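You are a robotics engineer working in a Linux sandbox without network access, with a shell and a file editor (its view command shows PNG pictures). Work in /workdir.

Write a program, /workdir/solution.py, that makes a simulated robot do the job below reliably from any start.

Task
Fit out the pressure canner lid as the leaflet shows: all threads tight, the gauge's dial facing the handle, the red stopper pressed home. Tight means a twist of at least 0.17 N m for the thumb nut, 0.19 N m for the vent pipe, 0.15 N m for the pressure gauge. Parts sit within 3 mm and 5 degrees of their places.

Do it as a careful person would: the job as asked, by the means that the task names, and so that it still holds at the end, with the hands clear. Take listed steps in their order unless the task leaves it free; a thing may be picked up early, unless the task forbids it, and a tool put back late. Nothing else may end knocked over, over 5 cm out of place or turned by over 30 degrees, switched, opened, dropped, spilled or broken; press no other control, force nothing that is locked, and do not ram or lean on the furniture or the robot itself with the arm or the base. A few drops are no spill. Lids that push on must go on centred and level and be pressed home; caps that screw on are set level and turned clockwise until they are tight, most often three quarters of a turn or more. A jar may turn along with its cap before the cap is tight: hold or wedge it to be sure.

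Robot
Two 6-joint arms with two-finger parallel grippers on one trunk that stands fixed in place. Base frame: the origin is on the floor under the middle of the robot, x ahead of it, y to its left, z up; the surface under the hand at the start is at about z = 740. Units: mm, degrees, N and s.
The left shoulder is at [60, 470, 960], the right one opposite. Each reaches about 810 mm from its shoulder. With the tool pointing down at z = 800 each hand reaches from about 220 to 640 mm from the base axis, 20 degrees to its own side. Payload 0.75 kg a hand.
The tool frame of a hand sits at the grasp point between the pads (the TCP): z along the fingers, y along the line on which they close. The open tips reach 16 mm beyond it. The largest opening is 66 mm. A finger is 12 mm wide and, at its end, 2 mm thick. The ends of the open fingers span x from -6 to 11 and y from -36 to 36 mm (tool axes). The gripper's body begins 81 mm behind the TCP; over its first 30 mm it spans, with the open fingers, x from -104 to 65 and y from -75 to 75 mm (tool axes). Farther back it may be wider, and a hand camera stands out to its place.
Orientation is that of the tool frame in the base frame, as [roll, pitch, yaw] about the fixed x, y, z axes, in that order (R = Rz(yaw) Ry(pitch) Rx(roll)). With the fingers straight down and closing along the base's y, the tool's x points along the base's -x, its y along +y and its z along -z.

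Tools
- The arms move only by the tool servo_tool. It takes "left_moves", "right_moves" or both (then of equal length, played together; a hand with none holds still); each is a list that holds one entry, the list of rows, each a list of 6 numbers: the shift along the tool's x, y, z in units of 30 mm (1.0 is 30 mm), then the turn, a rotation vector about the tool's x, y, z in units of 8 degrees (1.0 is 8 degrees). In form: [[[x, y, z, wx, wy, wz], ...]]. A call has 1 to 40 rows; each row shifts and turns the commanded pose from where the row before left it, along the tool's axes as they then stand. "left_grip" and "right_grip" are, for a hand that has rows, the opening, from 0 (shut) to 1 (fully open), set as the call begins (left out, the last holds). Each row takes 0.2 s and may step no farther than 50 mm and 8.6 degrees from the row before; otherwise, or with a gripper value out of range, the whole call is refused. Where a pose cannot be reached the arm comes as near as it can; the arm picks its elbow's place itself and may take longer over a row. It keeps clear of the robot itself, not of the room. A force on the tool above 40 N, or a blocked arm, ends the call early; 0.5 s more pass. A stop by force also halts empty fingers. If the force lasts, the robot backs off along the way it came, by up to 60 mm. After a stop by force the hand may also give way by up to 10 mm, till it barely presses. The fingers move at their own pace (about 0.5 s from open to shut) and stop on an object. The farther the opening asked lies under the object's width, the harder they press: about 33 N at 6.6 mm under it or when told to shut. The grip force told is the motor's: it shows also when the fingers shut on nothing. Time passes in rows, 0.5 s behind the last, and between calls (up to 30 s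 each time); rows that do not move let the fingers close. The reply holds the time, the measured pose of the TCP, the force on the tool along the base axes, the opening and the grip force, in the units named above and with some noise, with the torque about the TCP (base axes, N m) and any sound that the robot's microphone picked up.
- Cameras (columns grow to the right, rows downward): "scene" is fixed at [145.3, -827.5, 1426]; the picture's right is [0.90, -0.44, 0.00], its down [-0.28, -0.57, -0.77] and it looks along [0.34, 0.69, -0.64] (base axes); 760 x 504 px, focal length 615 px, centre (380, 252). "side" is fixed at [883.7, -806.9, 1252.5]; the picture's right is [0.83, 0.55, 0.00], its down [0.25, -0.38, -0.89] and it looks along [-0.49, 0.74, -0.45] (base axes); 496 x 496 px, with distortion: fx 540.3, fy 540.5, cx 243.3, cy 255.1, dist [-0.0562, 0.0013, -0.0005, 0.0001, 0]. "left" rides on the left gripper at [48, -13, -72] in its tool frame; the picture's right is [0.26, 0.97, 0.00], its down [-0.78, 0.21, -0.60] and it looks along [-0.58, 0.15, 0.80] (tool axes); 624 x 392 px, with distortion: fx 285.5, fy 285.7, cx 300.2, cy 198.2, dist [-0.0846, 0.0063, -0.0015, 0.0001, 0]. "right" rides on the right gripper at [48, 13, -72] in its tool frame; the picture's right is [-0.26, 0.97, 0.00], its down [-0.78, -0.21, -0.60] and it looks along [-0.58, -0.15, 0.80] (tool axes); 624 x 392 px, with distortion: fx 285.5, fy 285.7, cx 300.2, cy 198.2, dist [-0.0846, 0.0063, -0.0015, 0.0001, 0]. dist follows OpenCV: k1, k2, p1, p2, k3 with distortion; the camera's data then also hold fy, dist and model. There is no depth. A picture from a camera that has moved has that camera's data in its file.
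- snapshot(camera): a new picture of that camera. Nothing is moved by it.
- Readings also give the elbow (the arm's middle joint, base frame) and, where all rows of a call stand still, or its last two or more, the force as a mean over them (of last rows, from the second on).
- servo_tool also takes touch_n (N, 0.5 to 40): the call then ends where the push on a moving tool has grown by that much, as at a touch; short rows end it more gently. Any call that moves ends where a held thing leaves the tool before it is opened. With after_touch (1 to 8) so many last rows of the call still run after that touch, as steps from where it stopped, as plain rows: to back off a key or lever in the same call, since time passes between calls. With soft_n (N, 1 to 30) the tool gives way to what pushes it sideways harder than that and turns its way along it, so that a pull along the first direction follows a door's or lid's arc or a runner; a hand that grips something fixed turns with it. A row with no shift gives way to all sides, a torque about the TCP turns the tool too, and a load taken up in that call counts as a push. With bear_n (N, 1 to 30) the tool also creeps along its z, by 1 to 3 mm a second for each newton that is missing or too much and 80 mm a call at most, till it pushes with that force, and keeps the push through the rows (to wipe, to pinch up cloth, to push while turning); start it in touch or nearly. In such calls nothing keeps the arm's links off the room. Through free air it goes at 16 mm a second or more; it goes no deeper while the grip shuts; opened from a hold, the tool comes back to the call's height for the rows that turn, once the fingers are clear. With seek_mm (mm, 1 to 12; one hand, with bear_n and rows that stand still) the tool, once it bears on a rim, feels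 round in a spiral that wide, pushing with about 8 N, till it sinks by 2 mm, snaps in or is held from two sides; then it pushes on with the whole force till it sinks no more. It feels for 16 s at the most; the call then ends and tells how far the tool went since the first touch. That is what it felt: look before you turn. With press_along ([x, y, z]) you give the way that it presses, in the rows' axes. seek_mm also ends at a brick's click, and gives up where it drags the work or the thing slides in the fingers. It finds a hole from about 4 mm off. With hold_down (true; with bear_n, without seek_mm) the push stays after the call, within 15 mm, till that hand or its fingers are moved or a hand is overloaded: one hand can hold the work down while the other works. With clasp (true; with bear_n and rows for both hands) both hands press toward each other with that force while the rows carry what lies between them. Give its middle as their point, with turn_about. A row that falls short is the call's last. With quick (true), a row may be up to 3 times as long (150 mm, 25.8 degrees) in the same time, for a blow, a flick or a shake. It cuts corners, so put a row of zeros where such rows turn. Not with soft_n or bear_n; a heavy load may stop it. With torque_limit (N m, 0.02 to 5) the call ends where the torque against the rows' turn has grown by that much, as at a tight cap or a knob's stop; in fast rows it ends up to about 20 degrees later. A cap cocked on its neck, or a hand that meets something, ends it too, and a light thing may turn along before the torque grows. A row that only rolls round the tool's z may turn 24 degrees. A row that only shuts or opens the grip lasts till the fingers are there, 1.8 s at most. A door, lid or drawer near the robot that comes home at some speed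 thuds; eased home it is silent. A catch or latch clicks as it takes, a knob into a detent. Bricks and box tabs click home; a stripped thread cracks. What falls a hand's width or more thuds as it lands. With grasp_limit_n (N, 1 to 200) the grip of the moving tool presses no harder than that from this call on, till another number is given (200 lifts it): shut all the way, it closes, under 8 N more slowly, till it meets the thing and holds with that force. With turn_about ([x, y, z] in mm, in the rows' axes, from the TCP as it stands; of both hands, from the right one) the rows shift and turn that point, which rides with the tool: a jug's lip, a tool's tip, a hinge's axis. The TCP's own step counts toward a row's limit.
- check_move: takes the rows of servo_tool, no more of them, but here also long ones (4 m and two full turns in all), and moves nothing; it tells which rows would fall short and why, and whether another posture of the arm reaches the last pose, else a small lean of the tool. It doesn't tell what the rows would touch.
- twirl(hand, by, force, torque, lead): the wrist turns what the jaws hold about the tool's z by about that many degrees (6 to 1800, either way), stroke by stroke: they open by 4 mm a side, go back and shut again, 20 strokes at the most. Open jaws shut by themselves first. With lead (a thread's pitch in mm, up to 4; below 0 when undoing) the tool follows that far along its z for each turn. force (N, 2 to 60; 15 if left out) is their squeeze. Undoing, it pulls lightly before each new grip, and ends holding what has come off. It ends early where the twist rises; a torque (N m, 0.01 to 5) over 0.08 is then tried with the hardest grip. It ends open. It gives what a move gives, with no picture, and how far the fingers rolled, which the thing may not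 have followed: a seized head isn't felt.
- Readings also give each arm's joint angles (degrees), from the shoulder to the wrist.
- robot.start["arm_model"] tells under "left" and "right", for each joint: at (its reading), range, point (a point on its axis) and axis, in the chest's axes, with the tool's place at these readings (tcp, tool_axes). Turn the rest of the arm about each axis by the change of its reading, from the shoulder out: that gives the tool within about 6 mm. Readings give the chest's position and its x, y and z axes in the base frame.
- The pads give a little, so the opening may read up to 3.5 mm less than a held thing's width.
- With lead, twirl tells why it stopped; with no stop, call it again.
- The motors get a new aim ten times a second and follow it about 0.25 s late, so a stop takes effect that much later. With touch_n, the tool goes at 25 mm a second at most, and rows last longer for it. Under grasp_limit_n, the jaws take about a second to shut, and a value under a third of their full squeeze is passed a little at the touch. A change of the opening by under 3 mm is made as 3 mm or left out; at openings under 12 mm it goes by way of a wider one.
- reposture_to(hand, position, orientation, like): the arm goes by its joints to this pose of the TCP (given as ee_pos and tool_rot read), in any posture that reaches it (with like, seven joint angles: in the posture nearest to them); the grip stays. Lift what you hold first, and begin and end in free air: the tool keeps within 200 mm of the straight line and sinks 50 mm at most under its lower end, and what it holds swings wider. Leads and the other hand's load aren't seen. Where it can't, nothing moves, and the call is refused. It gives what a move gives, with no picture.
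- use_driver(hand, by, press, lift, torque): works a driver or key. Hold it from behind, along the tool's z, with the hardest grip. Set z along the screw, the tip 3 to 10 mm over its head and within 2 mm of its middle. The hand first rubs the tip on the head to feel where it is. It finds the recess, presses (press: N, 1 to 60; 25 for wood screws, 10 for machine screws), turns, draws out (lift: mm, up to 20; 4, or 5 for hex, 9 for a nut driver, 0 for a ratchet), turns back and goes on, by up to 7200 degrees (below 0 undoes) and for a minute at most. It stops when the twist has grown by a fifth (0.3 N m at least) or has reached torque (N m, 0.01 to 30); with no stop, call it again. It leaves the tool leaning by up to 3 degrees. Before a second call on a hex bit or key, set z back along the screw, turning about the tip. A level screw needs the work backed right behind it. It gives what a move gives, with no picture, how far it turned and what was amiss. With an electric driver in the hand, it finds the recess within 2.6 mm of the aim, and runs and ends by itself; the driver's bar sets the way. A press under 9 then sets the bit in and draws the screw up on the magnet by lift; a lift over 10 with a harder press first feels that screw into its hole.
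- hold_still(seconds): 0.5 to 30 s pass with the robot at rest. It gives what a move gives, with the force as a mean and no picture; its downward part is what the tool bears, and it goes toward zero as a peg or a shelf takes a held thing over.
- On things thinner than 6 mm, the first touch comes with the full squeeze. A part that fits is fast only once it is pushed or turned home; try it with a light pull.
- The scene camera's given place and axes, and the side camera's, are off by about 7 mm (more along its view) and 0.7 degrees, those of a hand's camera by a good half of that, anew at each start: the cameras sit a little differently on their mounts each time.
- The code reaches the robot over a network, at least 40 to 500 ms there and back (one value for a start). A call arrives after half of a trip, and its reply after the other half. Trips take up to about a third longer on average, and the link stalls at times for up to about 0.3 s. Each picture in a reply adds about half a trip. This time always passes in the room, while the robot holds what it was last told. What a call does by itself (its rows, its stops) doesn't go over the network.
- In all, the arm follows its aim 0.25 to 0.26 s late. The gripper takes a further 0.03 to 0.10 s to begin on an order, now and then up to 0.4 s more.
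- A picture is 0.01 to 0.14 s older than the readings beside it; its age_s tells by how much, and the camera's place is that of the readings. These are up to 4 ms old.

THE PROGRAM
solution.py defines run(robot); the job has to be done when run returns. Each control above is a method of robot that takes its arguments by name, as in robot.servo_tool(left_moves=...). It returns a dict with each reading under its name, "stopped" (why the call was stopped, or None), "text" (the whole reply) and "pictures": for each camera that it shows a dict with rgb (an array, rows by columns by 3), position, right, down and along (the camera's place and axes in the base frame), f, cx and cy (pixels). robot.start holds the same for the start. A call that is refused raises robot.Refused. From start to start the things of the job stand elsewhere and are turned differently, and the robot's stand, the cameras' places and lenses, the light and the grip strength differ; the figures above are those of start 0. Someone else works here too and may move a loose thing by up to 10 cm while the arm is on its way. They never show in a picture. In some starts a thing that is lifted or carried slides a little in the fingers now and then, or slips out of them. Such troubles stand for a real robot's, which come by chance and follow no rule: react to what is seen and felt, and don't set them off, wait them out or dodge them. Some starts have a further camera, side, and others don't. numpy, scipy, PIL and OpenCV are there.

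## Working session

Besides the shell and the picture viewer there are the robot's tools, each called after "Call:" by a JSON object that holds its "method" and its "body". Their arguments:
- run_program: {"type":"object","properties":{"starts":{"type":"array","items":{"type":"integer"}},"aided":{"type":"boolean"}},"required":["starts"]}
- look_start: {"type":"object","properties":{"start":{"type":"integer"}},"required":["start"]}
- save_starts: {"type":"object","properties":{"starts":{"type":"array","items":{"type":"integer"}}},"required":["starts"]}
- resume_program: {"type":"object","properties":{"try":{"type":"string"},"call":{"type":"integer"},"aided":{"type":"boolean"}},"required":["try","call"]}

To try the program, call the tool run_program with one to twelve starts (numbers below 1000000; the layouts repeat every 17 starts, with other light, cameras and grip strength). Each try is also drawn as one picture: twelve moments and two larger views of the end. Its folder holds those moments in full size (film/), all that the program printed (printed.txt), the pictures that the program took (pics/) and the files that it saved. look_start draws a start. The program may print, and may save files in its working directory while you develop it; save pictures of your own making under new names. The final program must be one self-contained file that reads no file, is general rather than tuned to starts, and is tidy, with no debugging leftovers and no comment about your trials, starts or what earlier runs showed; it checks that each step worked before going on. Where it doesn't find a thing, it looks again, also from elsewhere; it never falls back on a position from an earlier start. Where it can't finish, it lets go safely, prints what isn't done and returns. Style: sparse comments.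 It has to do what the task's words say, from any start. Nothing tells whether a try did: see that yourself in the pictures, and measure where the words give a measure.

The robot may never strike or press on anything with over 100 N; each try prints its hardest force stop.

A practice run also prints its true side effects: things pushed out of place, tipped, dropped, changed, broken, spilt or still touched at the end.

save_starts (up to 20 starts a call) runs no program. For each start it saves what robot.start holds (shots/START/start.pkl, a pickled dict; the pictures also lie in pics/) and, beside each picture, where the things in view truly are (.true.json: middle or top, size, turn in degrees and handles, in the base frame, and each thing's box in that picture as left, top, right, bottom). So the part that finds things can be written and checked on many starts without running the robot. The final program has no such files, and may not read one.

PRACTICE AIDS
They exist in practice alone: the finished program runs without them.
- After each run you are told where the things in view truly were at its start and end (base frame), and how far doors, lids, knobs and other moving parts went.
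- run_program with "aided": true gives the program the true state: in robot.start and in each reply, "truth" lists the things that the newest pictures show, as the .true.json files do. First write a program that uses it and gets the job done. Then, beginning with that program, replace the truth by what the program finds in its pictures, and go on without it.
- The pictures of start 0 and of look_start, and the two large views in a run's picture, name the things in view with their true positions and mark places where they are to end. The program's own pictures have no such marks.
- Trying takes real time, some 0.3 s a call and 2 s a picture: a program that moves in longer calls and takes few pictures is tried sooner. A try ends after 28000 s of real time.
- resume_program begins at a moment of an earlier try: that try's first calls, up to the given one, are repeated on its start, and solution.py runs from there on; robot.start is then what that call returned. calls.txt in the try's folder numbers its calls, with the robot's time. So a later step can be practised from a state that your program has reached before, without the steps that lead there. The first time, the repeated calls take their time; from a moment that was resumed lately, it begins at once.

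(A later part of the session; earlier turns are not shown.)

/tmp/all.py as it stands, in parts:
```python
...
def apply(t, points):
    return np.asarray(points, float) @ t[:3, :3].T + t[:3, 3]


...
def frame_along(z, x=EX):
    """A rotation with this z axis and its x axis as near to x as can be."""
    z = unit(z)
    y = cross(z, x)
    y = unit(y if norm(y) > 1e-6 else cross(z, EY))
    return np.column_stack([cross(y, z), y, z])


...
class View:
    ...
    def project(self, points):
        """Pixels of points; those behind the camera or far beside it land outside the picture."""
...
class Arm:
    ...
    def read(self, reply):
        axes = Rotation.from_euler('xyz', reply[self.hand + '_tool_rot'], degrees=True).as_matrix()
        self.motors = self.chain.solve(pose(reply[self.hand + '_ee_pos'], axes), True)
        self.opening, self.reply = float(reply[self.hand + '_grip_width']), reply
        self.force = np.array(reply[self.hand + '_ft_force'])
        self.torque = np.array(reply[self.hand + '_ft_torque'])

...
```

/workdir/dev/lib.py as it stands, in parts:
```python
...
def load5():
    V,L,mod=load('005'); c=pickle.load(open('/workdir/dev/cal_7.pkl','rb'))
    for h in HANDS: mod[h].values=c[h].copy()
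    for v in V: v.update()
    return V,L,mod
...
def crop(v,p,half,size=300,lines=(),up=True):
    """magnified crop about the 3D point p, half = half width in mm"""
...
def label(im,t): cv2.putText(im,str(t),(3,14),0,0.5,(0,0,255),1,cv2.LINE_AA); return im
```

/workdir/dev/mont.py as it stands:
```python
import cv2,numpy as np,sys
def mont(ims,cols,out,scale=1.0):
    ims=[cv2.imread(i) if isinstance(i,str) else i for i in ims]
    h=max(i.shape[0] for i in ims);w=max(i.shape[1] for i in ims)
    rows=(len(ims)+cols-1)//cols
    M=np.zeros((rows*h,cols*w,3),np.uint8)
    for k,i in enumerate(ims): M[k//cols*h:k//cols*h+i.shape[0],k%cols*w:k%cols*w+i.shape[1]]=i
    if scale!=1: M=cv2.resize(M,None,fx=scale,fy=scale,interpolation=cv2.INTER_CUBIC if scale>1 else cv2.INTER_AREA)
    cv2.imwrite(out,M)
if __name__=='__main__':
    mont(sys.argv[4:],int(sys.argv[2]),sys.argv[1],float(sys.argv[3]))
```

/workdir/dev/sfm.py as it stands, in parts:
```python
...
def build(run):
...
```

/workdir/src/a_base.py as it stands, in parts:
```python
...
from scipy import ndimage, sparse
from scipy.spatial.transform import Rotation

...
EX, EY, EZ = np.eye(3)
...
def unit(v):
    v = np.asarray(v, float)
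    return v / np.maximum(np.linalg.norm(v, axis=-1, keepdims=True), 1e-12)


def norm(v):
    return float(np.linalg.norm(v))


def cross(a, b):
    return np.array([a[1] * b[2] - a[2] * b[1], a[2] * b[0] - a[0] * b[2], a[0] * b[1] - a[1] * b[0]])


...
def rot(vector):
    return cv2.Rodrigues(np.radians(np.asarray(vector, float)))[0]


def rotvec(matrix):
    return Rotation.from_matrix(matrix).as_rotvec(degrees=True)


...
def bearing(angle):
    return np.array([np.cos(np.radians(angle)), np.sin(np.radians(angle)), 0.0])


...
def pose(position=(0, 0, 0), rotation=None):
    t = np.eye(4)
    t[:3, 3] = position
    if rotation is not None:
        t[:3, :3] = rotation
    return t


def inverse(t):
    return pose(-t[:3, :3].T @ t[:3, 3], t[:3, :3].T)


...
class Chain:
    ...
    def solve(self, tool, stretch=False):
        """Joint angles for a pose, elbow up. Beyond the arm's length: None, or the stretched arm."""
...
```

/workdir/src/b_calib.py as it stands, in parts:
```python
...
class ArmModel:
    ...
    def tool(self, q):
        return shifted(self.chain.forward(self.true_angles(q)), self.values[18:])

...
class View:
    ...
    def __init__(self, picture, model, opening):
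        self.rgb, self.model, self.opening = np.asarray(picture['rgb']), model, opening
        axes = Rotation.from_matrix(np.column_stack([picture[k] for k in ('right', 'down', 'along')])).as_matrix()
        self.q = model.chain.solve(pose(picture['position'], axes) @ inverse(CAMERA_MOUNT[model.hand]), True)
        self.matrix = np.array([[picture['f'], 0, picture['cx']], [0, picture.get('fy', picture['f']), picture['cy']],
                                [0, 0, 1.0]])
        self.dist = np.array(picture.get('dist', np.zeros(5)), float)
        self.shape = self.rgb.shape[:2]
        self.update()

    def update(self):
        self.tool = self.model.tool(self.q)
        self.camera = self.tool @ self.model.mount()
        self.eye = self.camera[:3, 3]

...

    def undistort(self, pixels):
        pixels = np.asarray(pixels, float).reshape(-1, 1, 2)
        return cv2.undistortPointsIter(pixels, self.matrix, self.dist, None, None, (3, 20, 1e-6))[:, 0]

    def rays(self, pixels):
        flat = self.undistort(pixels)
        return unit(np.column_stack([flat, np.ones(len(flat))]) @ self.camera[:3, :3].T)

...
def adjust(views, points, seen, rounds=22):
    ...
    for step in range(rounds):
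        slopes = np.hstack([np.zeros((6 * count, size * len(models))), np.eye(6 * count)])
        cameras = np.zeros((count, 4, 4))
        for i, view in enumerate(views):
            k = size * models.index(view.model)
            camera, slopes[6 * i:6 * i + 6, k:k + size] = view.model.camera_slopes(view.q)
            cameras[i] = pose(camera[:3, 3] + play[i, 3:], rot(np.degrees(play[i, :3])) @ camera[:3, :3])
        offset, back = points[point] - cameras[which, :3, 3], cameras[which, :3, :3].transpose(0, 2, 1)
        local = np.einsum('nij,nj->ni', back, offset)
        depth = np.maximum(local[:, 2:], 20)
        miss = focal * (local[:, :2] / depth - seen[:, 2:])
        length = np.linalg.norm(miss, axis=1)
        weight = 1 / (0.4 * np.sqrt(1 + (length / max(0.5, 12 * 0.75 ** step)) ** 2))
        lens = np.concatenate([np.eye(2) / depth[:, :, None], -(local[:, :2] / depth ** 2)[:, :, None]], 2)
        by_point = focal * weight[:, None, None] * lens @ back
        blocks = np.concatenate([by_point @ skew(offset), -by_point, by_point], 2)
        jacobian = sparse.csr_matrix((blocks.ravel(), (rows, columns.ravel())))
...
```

View /workdir/v/a.png

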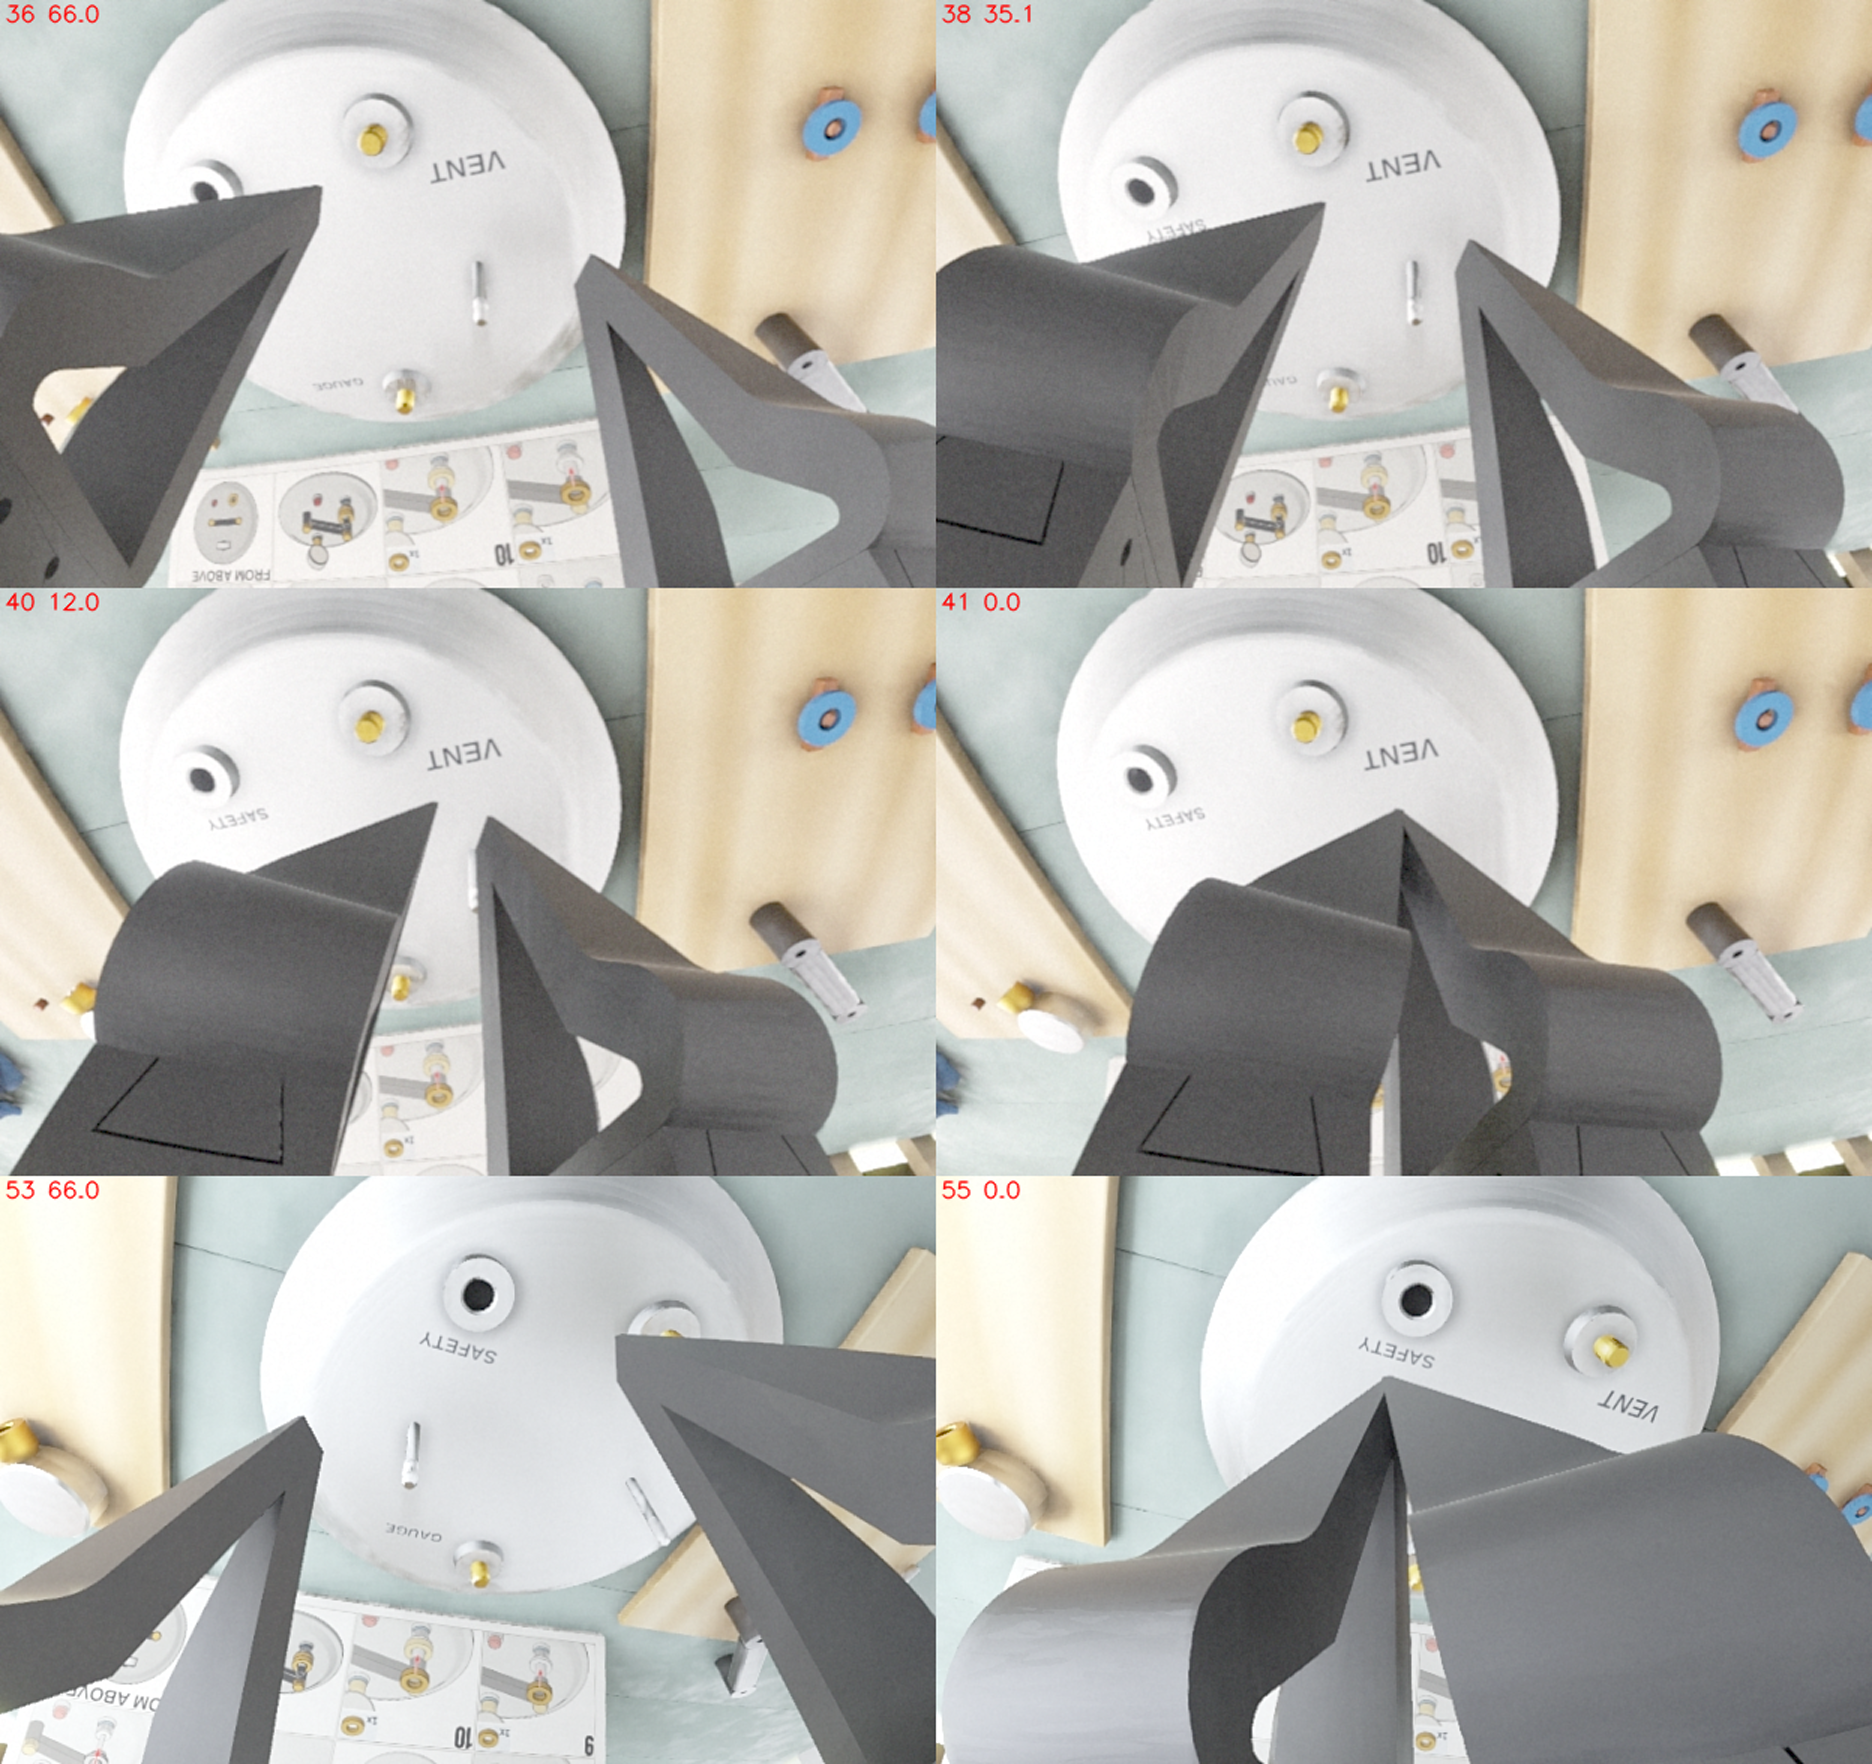

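```bash
cd /workdir && python3 - <<'E'
exec(open('/workdir/dev/lib.py').read())
V,L,mod=load5()
ims=[]
for i,s in ((36,-1),(36,1),(38,1),(53,1),(53,-1),(54,-1)):
    v=V[i]; k=6
    xs,zs=np.meshgrid(np.arange(-25,50,1/k),np.arange(-65,25,1/k))
    P=np.stack([xs,np.full_like(xs,s*v.opening/2),zs],-1)
    u=v.project(apply(v.tool,P)).astype(np.float32)
    im=cv2.remap((255*(v.rgb[...,::-1]/255.)**0.5).astype(np.uint8),u,None,cv2.INTER_CUBIC)
    for x in range(-20,50,10):
        for z in range(-60,25,10): cv2.circle(im,((x+25)*k,(z+65)*k),3 if (x==0 and z==0) else 1,(0,0,255),-1)
    ims.append(label(im,(i,s)))
mont(ims,3,'v/a.png')
E
```

```text
(no output)
```

View /workdir/v/a.png

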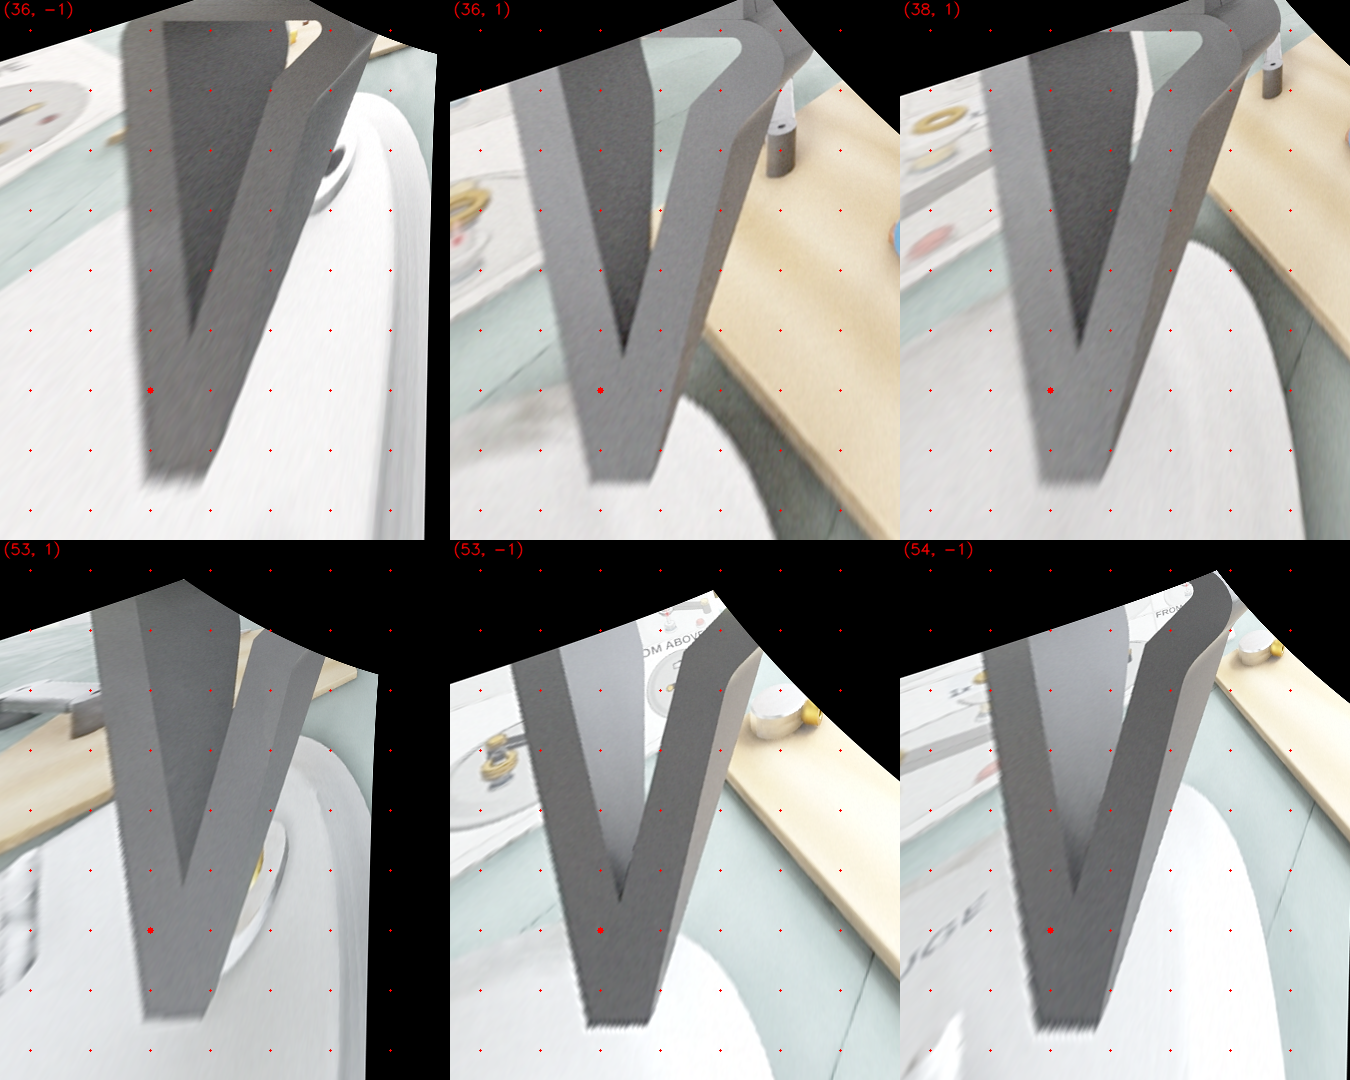

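```bash
cd /workdir && sed -i 's/^from scipy.spatial.transform import Rotation/from scipy.spatial import ConvexHull\nfrom scipy.spatial.transform import Rotation/' src/a_base.py && cat > src/d_shapes.py <<'E'


# ---------------------------------------------------------------- shapes, and fitting them to pictures

class Solid:
    """A convex piece: its planes, and points along its edges with the two faces that meet there."""

    def __init__(self, corners, tone=None, spacing=2.0):
        hull = ConvexHull(corners)
        self.corners, self.tone = hull.points[hull.vertices], tone
        self.planes = np.unique(hull.equations.round(5), axis=0)
        normals, edges = hull.equations[:, :3], []
        for face, k in itertools.product(range(len(normals)), range(3)):
            other = hull.neighbors[face, k]
            if other > face and normals[face] @ normals[other] < 0.99999:
                a, b = hull.points[np.delete(hull.simplices[face], k)]
                count = max(1, round(norm(b - a) / spacing))
                edges += [(a + (b - a) * (n + 0.5) / count, b - a, normals[face], normals[other]) for n in range(count)]
        self.points, tangents, self.first, self.second = np.array(edges).transpose(1, 0, 2)
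        self.tangents, self.sharp = unit(tangents), (self.first * self.second).sum(1) < 0.8

    def depth(self, points):
        """How far points lie inside; below zero, at least that far outside."""
        return -(points @ self.planes[:, :3].T + self.planes[:, 3]).max(-1)

    def hides(self, eye, points):
        start = self.planes[:, :3] @ eye + self.planes[:, 3] + 0.02
        end = points @ self.planes[:, :3].T + self.planes[:, 3] + 0.02
        crossing = start / np.where(start == end, 1e-9, start - end)
        enter = np.where(start >= end, crossing, 0).max(1)
        return enter < np.where(start < end, crossing, 1).min(1).clip(max=1) - 0.002


def lathed(profile, tone=None, place=np.eye(4), sides=32, spacing=2.0):
    """A solid turned about z from pairs of radius and height."""
    ring = np.array([bearing(360 * k / sides) for k in range(sides)]) * (1 + (np.pi / sides) ** 2 / 2)
    return Solid(apply(place, np.vstack([radius * ring + z * EZ for radius, z in profile])), tone, spacing)


def rod(radius, low, high, tone=None, at=(0, 0), **options):
    return lathed([(radius, low), (radius, high)], tone, pose([*at, 0]), **options)


def block(x, y, z, tone=None, spacing=2.0):
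    return Solid(np.array(list(itertools.product(x, y, z)), float), tone, spacing)


def outline(shape, eye):
    """The edges of a shape that show from the eye: points, tangents, outward normals on a contour, and whose they are."""
    found = []
    for k, solid in enumerate(shape):
        toward = eye - solid.points
        first, second = (toward * solid.first).sum(1), (toward * solid.second).sum(1)
        contour = (first > 0) != (second > 0)
        shown = contour | (solid.sharp & (first > 0))
        outward = unit(solid.first + solid.second) * contour[:, None]
        found.append(np.column_stack([solid.points, solid.tangents, outward, np.full(len(shown), k)])[shown])
    found = np.vstack(found)
    for k, solid in enumerate(shape):
        found = found[~solid.hides(eye, found[:, :3]) | (found[:, 9] == k)]
    return found[:, :3], found[:, 3:6], found[:, 6:9], found[:, 9].astype(int)


def sample(image, pixels):
    pixels = np.asarray(pixels, np.float32)
    if pixels.ndim == 2:
        return sample(image, pixels[:, None])[:, 0]
    return cv2.remap(image, pixels, None, cv2.INTER_LINEAR)


def edge_strength(view, pixels, normals, steps):
    at = pixels[:, None] + steps[:, None] * normals[:, None]
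    gx, gy = sample(view.slope_x, at), sample(view.slope_y, at)
    nx, ny = normals[:, :1, None], normals[:, 1:, None]
    return np.sqrt(np.maximum(((gx * nx + gy * ny) ** 2 - (gx * ny - gy * nx) ** 2).sum(2), 0))


def edge_misses(shape, place, view, reach):
    """For each edge point in view: where it is, how its pixel moves across the edge, how far the nearest
    edge in the picture lies, and how clear that is."""
    points, tangents, outward, owner = outline(shape, apply(inverse(place), view.eye))
    points, tangents = apply(place, points), tangents @ place[:3, :3].T
    pixels = view.project(points)
    keep = view.shows(pixels)
    if keep.sum() < 4:
        return np.zeros((0, 3)), np.zeros((0, 3)), np.zeros(0), np.zeros(0), np.zeros(0, int)
    points, tangents, pixels, owner = points[keep], tangents[keep], pixels[keep], owner[keep]
    slopes = (view.project(points[:, None] + 0.1 * np.eye(3)) - pixels[:, None]) / 0.1
    along = np.einsum('ni,nij->nj', tangents, slopes)
    normals = unit(along[:, ::-1] * [1, -1])
    steps = np.arange(-np.ceil(reach) - 1, np.ceil(reach) + 1.1, 1.0)
    strength = edge_strength(view, pixels, normals, steps)
    before, middle, after = strength[:, :-2], strength[:, 1:-1], strength[:, 2:]
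    offsets = steps[1:-1] + 0.5 * (before - after) / np.minimum(before - 2 * middle + after, -1e-3)
    clear = middle ** 2 / (middle ** 2 + view.faint ** 2) * ((middle >= before) & (middle > after))
    best = (clear * np.exp(-(offsets / reach) ** 2)).argmax(1)
    rows = np.arange(len(best))
    return (points, np.einsum('nij,nj->ni', slopes, normals), np.clip(offsets[rows, best], -20, 20),
            clear[rows, best], owner)


def fit(shape, place, views, spread=(20, 20, 20, 20, 20, 20), reaches=(8, 6, 4, 3, 2, 2, 1.5), axes=np.eye(3)):
    """Moves a shape onto the edges in the views; spread is how far it may shift and turn on the given axes.
    Returns the pose, the share of its edges that were found, and the covariance."""
    start, frame = place, np.kron(np.eye(2), axes)
    prior = frame @ np.diag(1 / np.square(spread)) @ frame.T
    for reach in reaches:
        found = [edge_misses(shape, place, view, reach) for view in views]
        points, slopes, misses, clear, _ = (np.concatenate(part) for part in zip(*found))
        if len(points) < 8:
            return start, 0.0, np.linalg.inv(prior)
        jacobian = np.hstack([slopes, np.radians(np.cross(points - place[:3, 3], slopes))])
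        drift = np.r_[place[:3, 3] - start[:3, 3], rotvec(place[:3, :3] @ start[:3, :3].T)]
        step = np.zeros(6)
        for scale in (reach, reach / 2, reach / 3):
            weights = 0.5 * clear / (1 + ((misses - jacobian @ step) / scale) ** 2) ** 2
            normal = jacobian.T @ (weights[:, None] * jacobian) + prior
            step = np.linalg.solve(normal, jacobian.T @ (weights * misses) - prior @ drift)
        place = pose(place[:3, 3] + step[:3], rot(step[3:]) @ place[:3, :3])
    return place, float((clear * np.exp(-(misses - jacobian @ step) ** 2 / 2)).mean()), np.linalg.inv(normal)
E
python3 - <<'E'
import re
s=open('/workdir/src/b_calib.py').read()
s=s.replace("""        self.shape = self.rgb.shape[:2]
        self.update()
""","""        self.shape = self.rgb.shape[:2]
        smooth = cv2.GaussianBlur(16 * np.sqrt(self.rgb.astype(np.float32)), (0, 0), 0.6)
        self.slope_x, self.slope_y = (cv2.Scharr(smooth, -1, dx, 1 - dx) / 32 for dx in (1, 0))
        self.faint = 4.0
        self.clear = np.full(self.shape, 255, np.uint8)
        self.update()
""")
s=s.replace("""    def undistort(self, pixels):""","""    def shows(self, pixels):
        column, row = np.rint(pixels[..., 0]).astype(int), np.rint(pixels[..., 1]).astype(int)
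        inside = (column > 1) & (column < self.shape[1] - 2) & (row > 1) & (row < self.shape[0] - 2)
        return inside & (self.clear[row * inside, column * inside] > 0)

    def undistort(self, pixels):""")
open('/workdir/src/b_calib.py','w').write(s)
E
python3 - <<'E'
exec(open('/workdir/dev/lib.py').read())
V,L,mod=load5()
# triangulate finger corners in the finger frame: x, y beyond opening/2, z
def ftri(obs):
    R=[];E=[]
    for i,s,x,y in obs:
        v=V[i]; r=v.rays([(x,y)])[0]@v.tool[:3,:3]; e=apply(inverse(v.tool),v.eye)
        m=np.array([1,s,1]); R.append(r*m); E.append(e*m-[0,v.opening/2,0])
    R=np.array(R);E=np.array(E);A=np.eye(3)-R[:,:,None]*R[:,None]; x=np.linalg.solve(A.sum(0),np.einsum('nij,nj->i',A,E))
    return x,np.linalg.norm(np.einsum('nij,nj->ni',A,x-E),axis=1)
f=lambda i,s,x,y:(i,s,(x%936)/1.5-0.17,(y%588)/1.5-0.17)
print('tip +x',ftri([f(36,-1,321,186),f(36,1,592,254),f(38,-1,1325,203),f(38,1,1469,239),f(40,-1,438,802),f(40,1,487,815),f(41,1,1399,809)]))
print('tip +x R',ftri([f(53,1,615,1335),f(53,-1,304,1416),f(55,1,1388,1376)]))
print('tip -x',ftri([f(36,-1,319,224),f(36,1,576,286),f(38,1,1456,272),f(40,1,476,850)]))
print('tip -x R',ftri([f(53,1,617,1381),f(53,-1,323,1450)]))
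print('notch',ftri([f(36,-1,291,246),f(36,1,607,320),f(38,1,1479,306),f(40,1,493,884)]))
print('notch R',ftri([f(53,1,661,1404),f(53,-1,286,1489)]))
print('notch knee',ftri([f(36,-1,149,367),f(36,1,738,466),f(38,1,1590,455),f(40,1,572,1031),f(41,1,1451,1026)]))
print('notch base -x',ftri([f(36,-1,130,570),f(38,-1,1190,570)]))
print('outer knee',ftri([f(36,-1,160,280),f(36,1,755,392),f(38,1,1607,381),f(40,1,600,960),f(38,-1,1240,305)]))
print('bulge base inner',ftri([f(36,1,872,546),f(38,1,1690,540),f(40,1,668,1127),f(41,1,1532,1122)]))
print('bulge base outer',ftri([f(38,1,1822,548),f(40,1,815,1135),f(41,1,1700,1130),f(40,-1,100,1045),f(41,-1,1127,1062)]))
print('bulge top outer',ftri([f(38,-1,985,248),f(40,-1,195,861),f(41,-1,1210,878)]))
E
```

```text
tip +x (array([ 8.65,  0.05, 15.01]), array([0.27, 0.25, 0.03, 0.19, 0.21, 0.22, 0.12]))
tip +x R (array([ 7.7 ,  0.45, 16.6 ]), array([0.4 , 0.42, 0.09]))
tip -x (array([-0.39, -0.31, 13.54]), array([0.39, 0.25, 0.04, 0.14]))
tip -x R (array([-3.47,  1.39, 19.18]), array([0., 0.]))
notch (array([ 2.88,  1.47, -3.52]), array([0.76, 0.16, 0.17, 0.52]))
notch R (array([-0.45,  3.82,  1.58]), array([0.09, 0.09]))
notch knee (array([ 12.13,   4.8 , -45.23]), array([0.33, 0.66, 0.75, 0.73, 0.64]))
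notch base -x (array([-13.01,   5.86, -56.18]), array([1.24, 1.24]))
outer knee (array([ 19.82,   5.64, -39.09]), array([0.48, 1.13, 0.31, 1.62, 0.65]))
bulge base inner (array([ 20.  ,   7.06, -59.84]), array([0.23, 0.7 , 0.68, 0.32]))
bulge base outer (array([ 19.78,  25.61, -59.77]), array([0.04, 0.21, 0.36, 0.38, 0.25]))
bulge top outer (array([ 29.72,  22.66, -49.37]), array([0.35, 0.19, 0.17]))
```

```bash
cd /workdir && cat > dev/t5.py <<'E'
exec(open('/workdir/dev/lib.py').read())
from scipy.optimize import minimize
V,L,mod=load5()
def finger(p,s,op):
    x0,x1,zt,sl,xb0,xb1,yt,yb,cx,cz,r,yo=p
    yi=lambda z: sl*(zt-z); yout=lambda z: yt+(yb-yt)*(zt-z)/(zt+60)
    w=[(x,y,z) for z,xs in ((zt,(x0,x1)),(-60,(xb0,xb1))) for x in xs for y in (yi(z),yout(z))]
    b=[(cx+r*np.cos(a),y,cz+r*np.sin(a)) for a in np.radians(np.arange(-90,61,15)) for y in (yi(cz+r*np.sin(a)),yo-0.31*r*np.sin(a))]
    b+=[(x,y,z) for x,z in((xb0,-60),(18,-38)) for y in (yi(z),yout(z))]
    base=[(x,y,z) for x in (xb0,20) for z in(-60,-81) for y in (yi(-60),yb)]
    return [Solid((np.array(c)+[0,op/2,0])*[1,s,1],spacing=1.0) for c in (w,b,base)]
p0=np.array([-1.5,8.3,15.7,0.093,-17,24,2,25.6,21.5,-51.5,8.5,23])
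ids=[36,37,38,39,40,53,54]
def score(p,d):
    tot=0
    for i in ids:
        v=V[i]; k=0 if i<50 else 6
        T=v.tool@pose(d[k:k+3],rot(d[k+3:k+6]))
        sh=finger(p,1,v.opening)+finger(p,-1,v.opening)
        P,t,o,own=outline(sh,apply(inverse(T),v.eye)); keep=(np.abs(o).sum(1)>0)|(P[:,2]>-35); P=apply(T,P[keep]);t=t[keep]@T[:3,:3].T
        yield v,P,t
def lsq(p,d,free,reach):
    # residuals by re-association: nearest model edge for each found picture edge
    obs=[]
    for v,P,t in score(p,d):
        u=v.project(P); ok=v.shows(u); u=u[ok]; n=unit((v.project(P[ok]+0.1*t[ok])-u)[:,::-1]*[1,-1])
        st=np.arange(-reach,reach+.01,0.25); S=edge_strength(v,u,n,st); b=(S*np.exp(-(st/reach)**2)).argmax(1); g=S.max(1)>8
        obs.append((u+st[b][:,None]*n)[g])
    from scipy.spatial import cKDTree
    def res(x):
        pp=p.copy(); pp[free]=x[:len(free)]; dd=x[len(free):]; out=[]
        for (v,P,t),o in zip(score(pp,dd),obs):
            u=v.project(P); n=unit((v.project(P+0.1*t)-u)[:,::-1]*[1,-1]); j=cKDTree(u).query(o)[1]
            out.append(((o-u[j])*n[j]).sum(1))
        return np.r_[np.concatenate(out),np.abs(dd)*0]
    x=np.r_[p[free],d]; r=res(x); eps=np.r_[np.where(np.array(free)==3,0.001,0.03),np.full(12,0.03)]
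    J=np.array([(res(x+e*np.eye(len(x))[k])-r)/e for k,e in enumerate(eps)]).T
    w=1/(1+(r/(reach/3))**2)**2*(np.abs(J*eps).max(1)<1.5)
    Pr=np.diag(np.r_[np.full(len(free),0.3),np.tile([100,100,30,1000,1000,10],2)])
    dx=-np.linalg.solve(J.T@(w[:,None]*J)+Pr,J.T@(w*r)+Pr@np.r_[np.zeros(len(free)),d])
    x=x+dx; p=p.copy(); p[free]=x[:len(free)]; print(reach,np.median(np.abs(r)),p,x[len(free):]); return p,x[len(free):]
p=p0;d=np.zeros(12)
for reach in (12,10,8,6,4,3,2,2): p,d=lsq(p,d,[0,1,2,3,4,5,6,7,8,9,10,11],reach)
print(p.round(4).tolist())
ims=[]
for v,P,t in score(p,d):
    im=(255*(v.rgb[...,::-1]/255.)**0.55).astype(np.uint8).copy()
    for u in v.project(P): cv2.circle(im,tuple(np.round(u*8).astype(int).tolist()),5,(0,0,255),-1,cv2.LINE_AA,3)
    ims.append(im)
mont([ims[k] for k in (0,3,5,6)],2,'v/a.png',1.3)
E
time python3 dev/t5.py
```

```text
12 2.0000000000000226 [ -2.91   7.95  16.03   0.09 -15.36  24.79   3.04  26.03  21.88 -51.85   8.11  23.18] [-0.14  0.01  0.15 -0.04  0.    0.05 -0.17  0.06  0.09 -0.05  0.02 -0.15]
10 1.4999999999999931 [ -3.33   7.76  16.15   0.09 -15.12  24.97   3.46  26.35  21.64 -51.89   8.05  23.4 ] [-0.12  0.01  0.18 -0.08 -0.    0.09 -0.1   0.04  0.03 -0.05 -0.   -0.31]
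8 1.2499999999999982 [ -3.27   7.7   16.1    0.09 -15.06  25.19   3.81  26.45  21.45 -51.9    8.08  23.55] [-0.17 -0.    0.17 -0.06 -0.03  0.1  -0.13  0.04  0.02 -0.04 -0.02 -0.37]
6 1.000000000000024 [ -3.32   7.68  15.9    0.09 -14.93  25.54   3.9   26.48  21.75 -52.06   7.9   23.46] [-0.18 -0.02  0.19 -0.04 -0.01  0.12 -0.15  0.04  0.03 -0.03  0.02 -0.42]
4 0.7500000000000151 [ -3.31   7.69  15.74   0.1  -14.95  25.71   3.93  26.49  22.13 -52.01   7.54  23.5 ] [-0.16 -0.02  0.19 -0.04  0.    0.13 -0.16  0.04  0.04 -0.02  0.02 -0.43]
3 0.7499999999999873 [ -3.28   7.69  15.69   0.1  -15.02  25.8    3.93  26.5   22.32 -52.12   7.43  23.44] [-0.14 -0.02  0.19 -0.03  0.    0.13 -0.17  0.06  0.02 -0.01  0.02 -0.41]
2 0.4999999999999944 [ -3.25   7.68  15.67   0.1  -15.05  25.83   3.91  26.5   22.31 -52.14   7.42  23.46] [-0.11 -0.01  0.17 -0.02 -0.    0.15 -0.15  0.07  0.01 -0.01  0.02 -0.4 ]
2 0.4999999999999952 [ -3.25   7.67  15.66   0.1  -15.1   25.86   3.88  26.5   22.45 -52.21   7.34  23.41] [-0.08 -0.01  0.16 -0.02 -0.    0.17 -0.14  0.09  0.01 -0.    0.02 -0.4 ]
[-3.2495, 7.6694, 15.6573, 0.0961, -15.1014, 25.8631, 3.8751, 26.498, 22.4509, -52.2075, 7.3387, 23.4097]
real	0m33.046s
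user	0m30.164s
sys	0m0.662s
```

View /workdir/v/a.png

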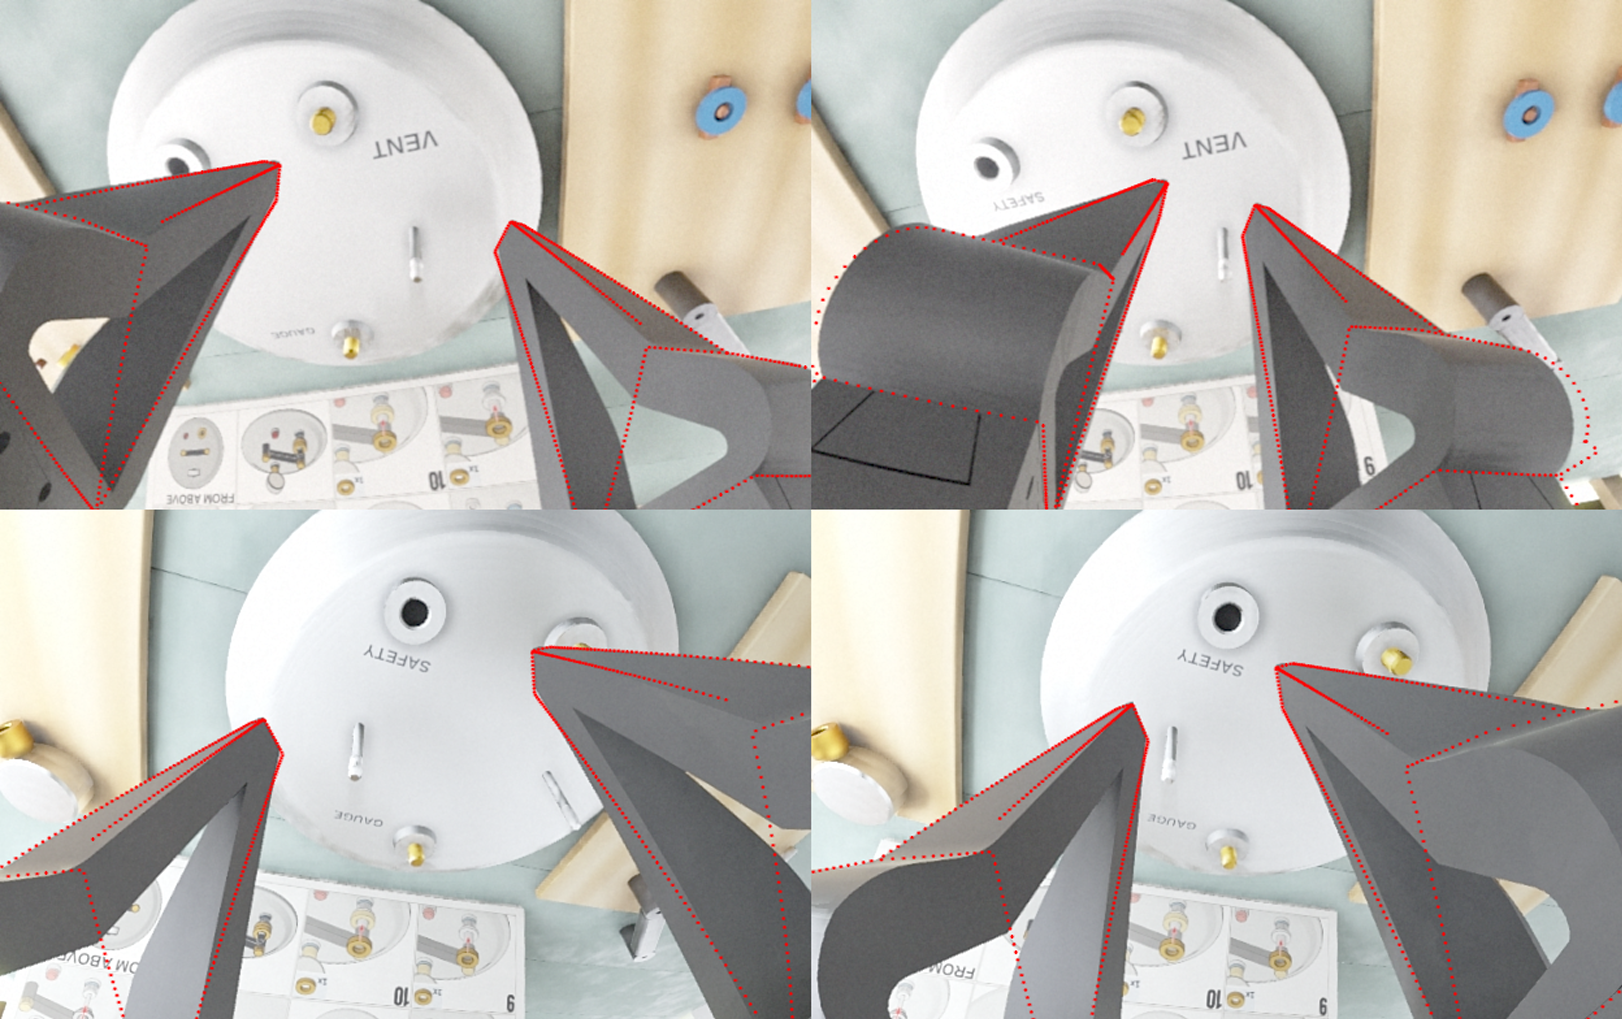

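```bash
cd /workdir && cat >> src/d_shapes.py <<'E'


def finger(side, opening):
    inner, outer = (lambda z: 0.096 * (15.7 - z)), (lambda z: 3.3 + 0.306 * (15.7 - z))
    bulge = [(22.4 + 7.4 * np.cos(a), -52.2 + 7.4 * np.sin(a)) for a in np.radians(np.arange(-90, 61, 15))]
    outlines = [[(-3, 15.7), (7.7, 15.7), (25.9, -60), (-15.1, -60)], bulge + [(-15.1, -60), (19, -39)],
                [(-15.1, -60), (20, -60), (20, -81), (-18, -81)]]
    return [Solid([(x, side * (opening / 2 + y), z) for x, z in corners for y in (inner(z), outer(max(z, -60)))], 'dark')
            for corners in outlines]


def paint(view, shape, place, grow=0):
    """The pixels that a shape covers."""
    mask = np.zeros(view.shape, np.uint8)
    for solid in shape:
        points = apply(place, np.vstack([solid.corners, solid.points]))
        points = points[(points - view.eye) @ view.camera[:3, 2] > 8]
        if len(points) > 2:
            cv2.fillConvexPoly(mask, cv2.convexHull(np.rint(8 * view.project(points)).astype(np.int32)), 255, shift=3)
    return cv2.dilate(mask, cv2.getStructuringElement(cv2.MORPH_ELLIPSE, (2 * grow + 1,) * 2)) if grow else mask


def mask_fingers(view, grow=4):
    view.clear = 255 - paint(view, finger(1, view.opening) + finger(-1, view.opening), view.tool, grow)
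E
cat >> dev/lib.py <<'E'
def measure(build,p,T,views,reaches=(5,4,3,2,2,1.5,1.5),spread=(5,5,5,5,5,.01),out=None,half=30,centre=(0,0,0),pw=0.3,size=300):
    from scipy.spatial import cKDTree
    p=np.array(p,float); T0=T.copy()
    def edges(p,T):
        sh=build(p)
        for v in views:
            P,t,o,own=outline(sh,apply(inverse(T),v.eye)); P=apply(T,P); u=v.project(P)
            yield v,u,unit((v.project(P+0.1*t@T[:3,:3].T)-u)[:,::-1]*[1,-1])
    mv=lambda T,x: pose(T[:3,3]+x[:3],rot(x[3:6])@T[:3,:3])
    for reach in reaches:
        obs=[];idx=[]
        for v,u,n in edges(p,T):
            ok=v.shows(u); u=u[ok];n=n[ok]
            if len(u)<3: obs.append(np.zeros((0,2))); continue
            st=np.arange(-reach,reach+.01,0.1); S=edge_strength(v,u,n,st); b=(S*np.exp(-(st/reach/2)**2)).argmax(1); g=(S.max(1)>5)&(b>0)&(b<len(st)-1)
            obs.append((u+st[b][:,None]*n)[g])
        def res(x):
            o=[]
            for (v,u,n),ob in zip(edges(p+x[6:],mv(T,x)),obs):
                j=cKDTree(u).query(ob)[1]; o.append(((ob-u[j])*n[j]).sum(1))
            return np.concatenate(o)
        x=np.zeros(6+len(p)); r=res(x); J=np.array([(res(x+0.02*e)-r)/0.02 for e in np.eye(len(x))]).T
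        w=1/(1+(r/(reach/2))**2)**2*(np.abs(J).max(1)<8)
        Pr=np.diag(np.r_[1/np.square(spread),np.full(len(p),pw)])
        dr=np.r_[T[:3,3]-T0[:3,3],rotvec(T[:3,:3]@T0[:3,:3].T),np.zeros(len(p))]
        x=-np.linalg.solve(J.T@(w[:,None]*J)+Pr,J.T@(w*r)+Pr@dr); p=p+x[6:]; T=mv(T,x)
    print('med %.2f'%np.median(np.abs(r)),'p',p,'at',T[:3,3],'z',T[:3,2],'x',T[:3,0])
    return p,T,[crop(v,apply(T,centre),half,size,[(u,(255,0,255))]) for v,u,n in edges(p,T)]
E
cat > dev/t6.py <<'E'
exec(open('/workdir/dev/lib.py').read())
V,L,mod=load5()
for v in V: mask_fingers(v)
g=lambda ids:[V[i] for i in ids]
ims=[]
# stopper: origin at the head's underside
p,T,im=measure(lambda p:[rod(p[0],0,p[1],spacing=1),rod(p[2],-p[3],0,spacing=1)],[10.5,9,5.2,9],pose([328,404,750.5],frame_along([0,1,0])),g([24,25,26]),(1.,),half=20)
best=[]
for az in range(0,360,30):
    sh=[rod(10.5,0,9),rod(5.2,-9,0)]; T,s,_=fit(sh,pose([328,404,750.5],frame_along(bearing(az))),g([24,25,26])); best.append((s,az,T))
T=max(best,key=lambda b:b[0])[2]
p,T,im=measure(lambda p:[rod(p[0],0,p[1],spacing=1),rod(p[2],-p[3],0,spacing=1)],[10.5,9,5.2,9],T,g([24,25,26]),half=20); ims+=im
best=[]
for az in range(0,360,20):
    sh=[rod(12.5,0,15),rod(4,15,44)]; z=unit(bearing(az)-0.27*EZ); T,s,_=fit(sh,pose(np.array([445,373,759])-22*z,frame_along(z)),g([21,22,23])); best.append((s,az,T))
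T=max(best,key=lambda b:b[0])[2]
p,T,im=measure(lambda p:[rod(p[0],0,p[1],spacing=1),rod(p[2],p[1],p[3],spacing=1),rod(p[4],-.05,0.01)],[12.5,15,4,44,6],T,g([21,22,23]),centre=(0,0,20)); ims+=im
p,T,im=measure(lambda p:[rod(p[0],0,p[1]),rod(p[2],p[1],p[3])],[12.3,13,11.5,16],pose([310,368,750]),g([27,28,25]),spread=(5,5,.3,.1,.1,.01),half=20,centre=(0,0,8)); ims+=im
p,T,im=measure(lambda p:[rod(p[0],0,p[1]),rod(p[2],p[1],p[1]+.05)],[12.3,4,5.7],pose([375,250,757]),g([31,34,36,30,3]),spread=(5,5,1,.1,.1,.01),half=20,centre=(0,0,2)); ims+=im[:3]
p,T,im=measure(lambda p:[rod(p[0],0,p[1]),rod(p[2],p[1],p[1]+.05)],[21,10,11],pose([399,-377,750]),g([47,48,9]),spread=(5,5,.3,.1,.1,.01),half=30,centre=(0,0,5)); ims+=im
p,T,im=measure(lambda p:[rod(p[0],0,p[1]),rod(p[2],p[1],p[3]),lathed([(p[4],p[3]),(p[4],p[5]),(p[6],p[7])])],[19,4,9.5,28,9.3,42,7,46],pose([281,-238,750]),g([45,46,9,13]),spread=(5,5,.3,.1,.1,.01),half=35,centre=(0,0,22)); ims+=im[:3]
def gauge(p):
    return [lathed([(p[0],-p[1]),(p[0],p[2]),(p[3],p[4])],place=pose([0,0,p[5]],rot([90,0,0])),sides=48),lathed([(p[6],0),(p[6],p[7]),(p[8],p[9])]),rod(p[10],-.05,.01)]
best=[]
for az in range(0,360,15):
    z=bearing(az); R=np.column_stack([cross(-EZ,z),-EZ,z]); T,s,_=fit(gauge([28,11.5,9.5,26,11.5,46,11,15,7,21,6]),pose(np.array([512,-240,761])-37*z,R),g([42,43,44])); best.append((s,az,T))
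T=max(best,key=lambda b:b[0])[2]
p,T,im=measure(gauge,[28,11.5,9.5,26,11.5,46,11,15,7,21,6],T,g([42,43,44]),spread=(5,5,5,5,5,5),half=48,centre=(0,0,37)); ims+=im
def handle(p):
    return [rod(p[0],0,p[1],at=(s*p[2],0)) for s in(1,-1)]+[rod(p[3],p[1],p[1]+.05,at=(s*p[2],0)) for s in(1,-1)]+[block((-p[4],p[4]),(-p[5],p[5]),(p[6],p[7]))]
T,s,_=fit(handle([12,34,58,3.6,48,10,24,34]),pose([550,289,746],rot([0,0,38])@rot([0,5,0])),g([18,19,20]))
p,T,im=measure(handle,[12,34,58,3.6,48,10,24,34],T,g([18,19,20,34,40,41,2]),spread=(5,5,5,5,5,5),half=75,centre=(0,0,20)); ims+=im[:3]
mont(ims,6,'v/a.png')
E
time python3 dev/t6.py
```

```text
med 0.40 p [10.46  9.01  5.19  8.77] at [327.92 403.96 750.73] z [-0.  1.  0.] x [ 1. -0.  0.]
med 0.30 p [10.29  8.31  5.27  8.04] at [327.28 404.21 752.65] z [-0.05  1.    0.02] x [ 1.    0.05 -0.01]
med 0.30 p [12.34 14.41  3.99 42.88  6.13] at [462.28 363.18 767.93] z [-0.81  0.53 -0.26] x [ 0.59  0.7  -0.4 ]
med 0.40 p [12.01 13.37 11.16 15.46] at [310.12 368.79 750.47] z [-0. -0.  1.] x [1. 0. 0.]
med 0.20 p [12.53  3.95  5.13] at [374.96 251.25 759.  ] z [ 0. -0.  1.] x [ 1. -0. -0.]
med 0.40 p [20.52 11.2  10.12] at [ 400.62 -376.17  750.36] z [-0.  0.  1.] x [1. 0. 0.]
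med 0.30 p [18.78  7.14  9.42 30.22  8.78 44.66  7.07 47.87] at [ 282.16 -236.84  750.35] z [-0. -0.  1.] x [ 1. -0.  0.]
med 0.30 p [27.9  10.6   8.76 25.8  10.92 45.92 11.12 14.57  5.35 20.26  7.46] at [ 479.34 -253.79  764.69] z [ 0.91  0.41 -0.  ] x [ 0.41 -0.91  0.  ]
med 0.30 p [11.82 33.86 58.16  3.21 48.8  10.69 23.86 30.78] at [548.53 289.82 748.86] z [0.05 0.07 1.  ] x [ 0.78  0.62 -0.08]
real	0m18.834s
user	0m17.378s
sys	0m0.605s
```

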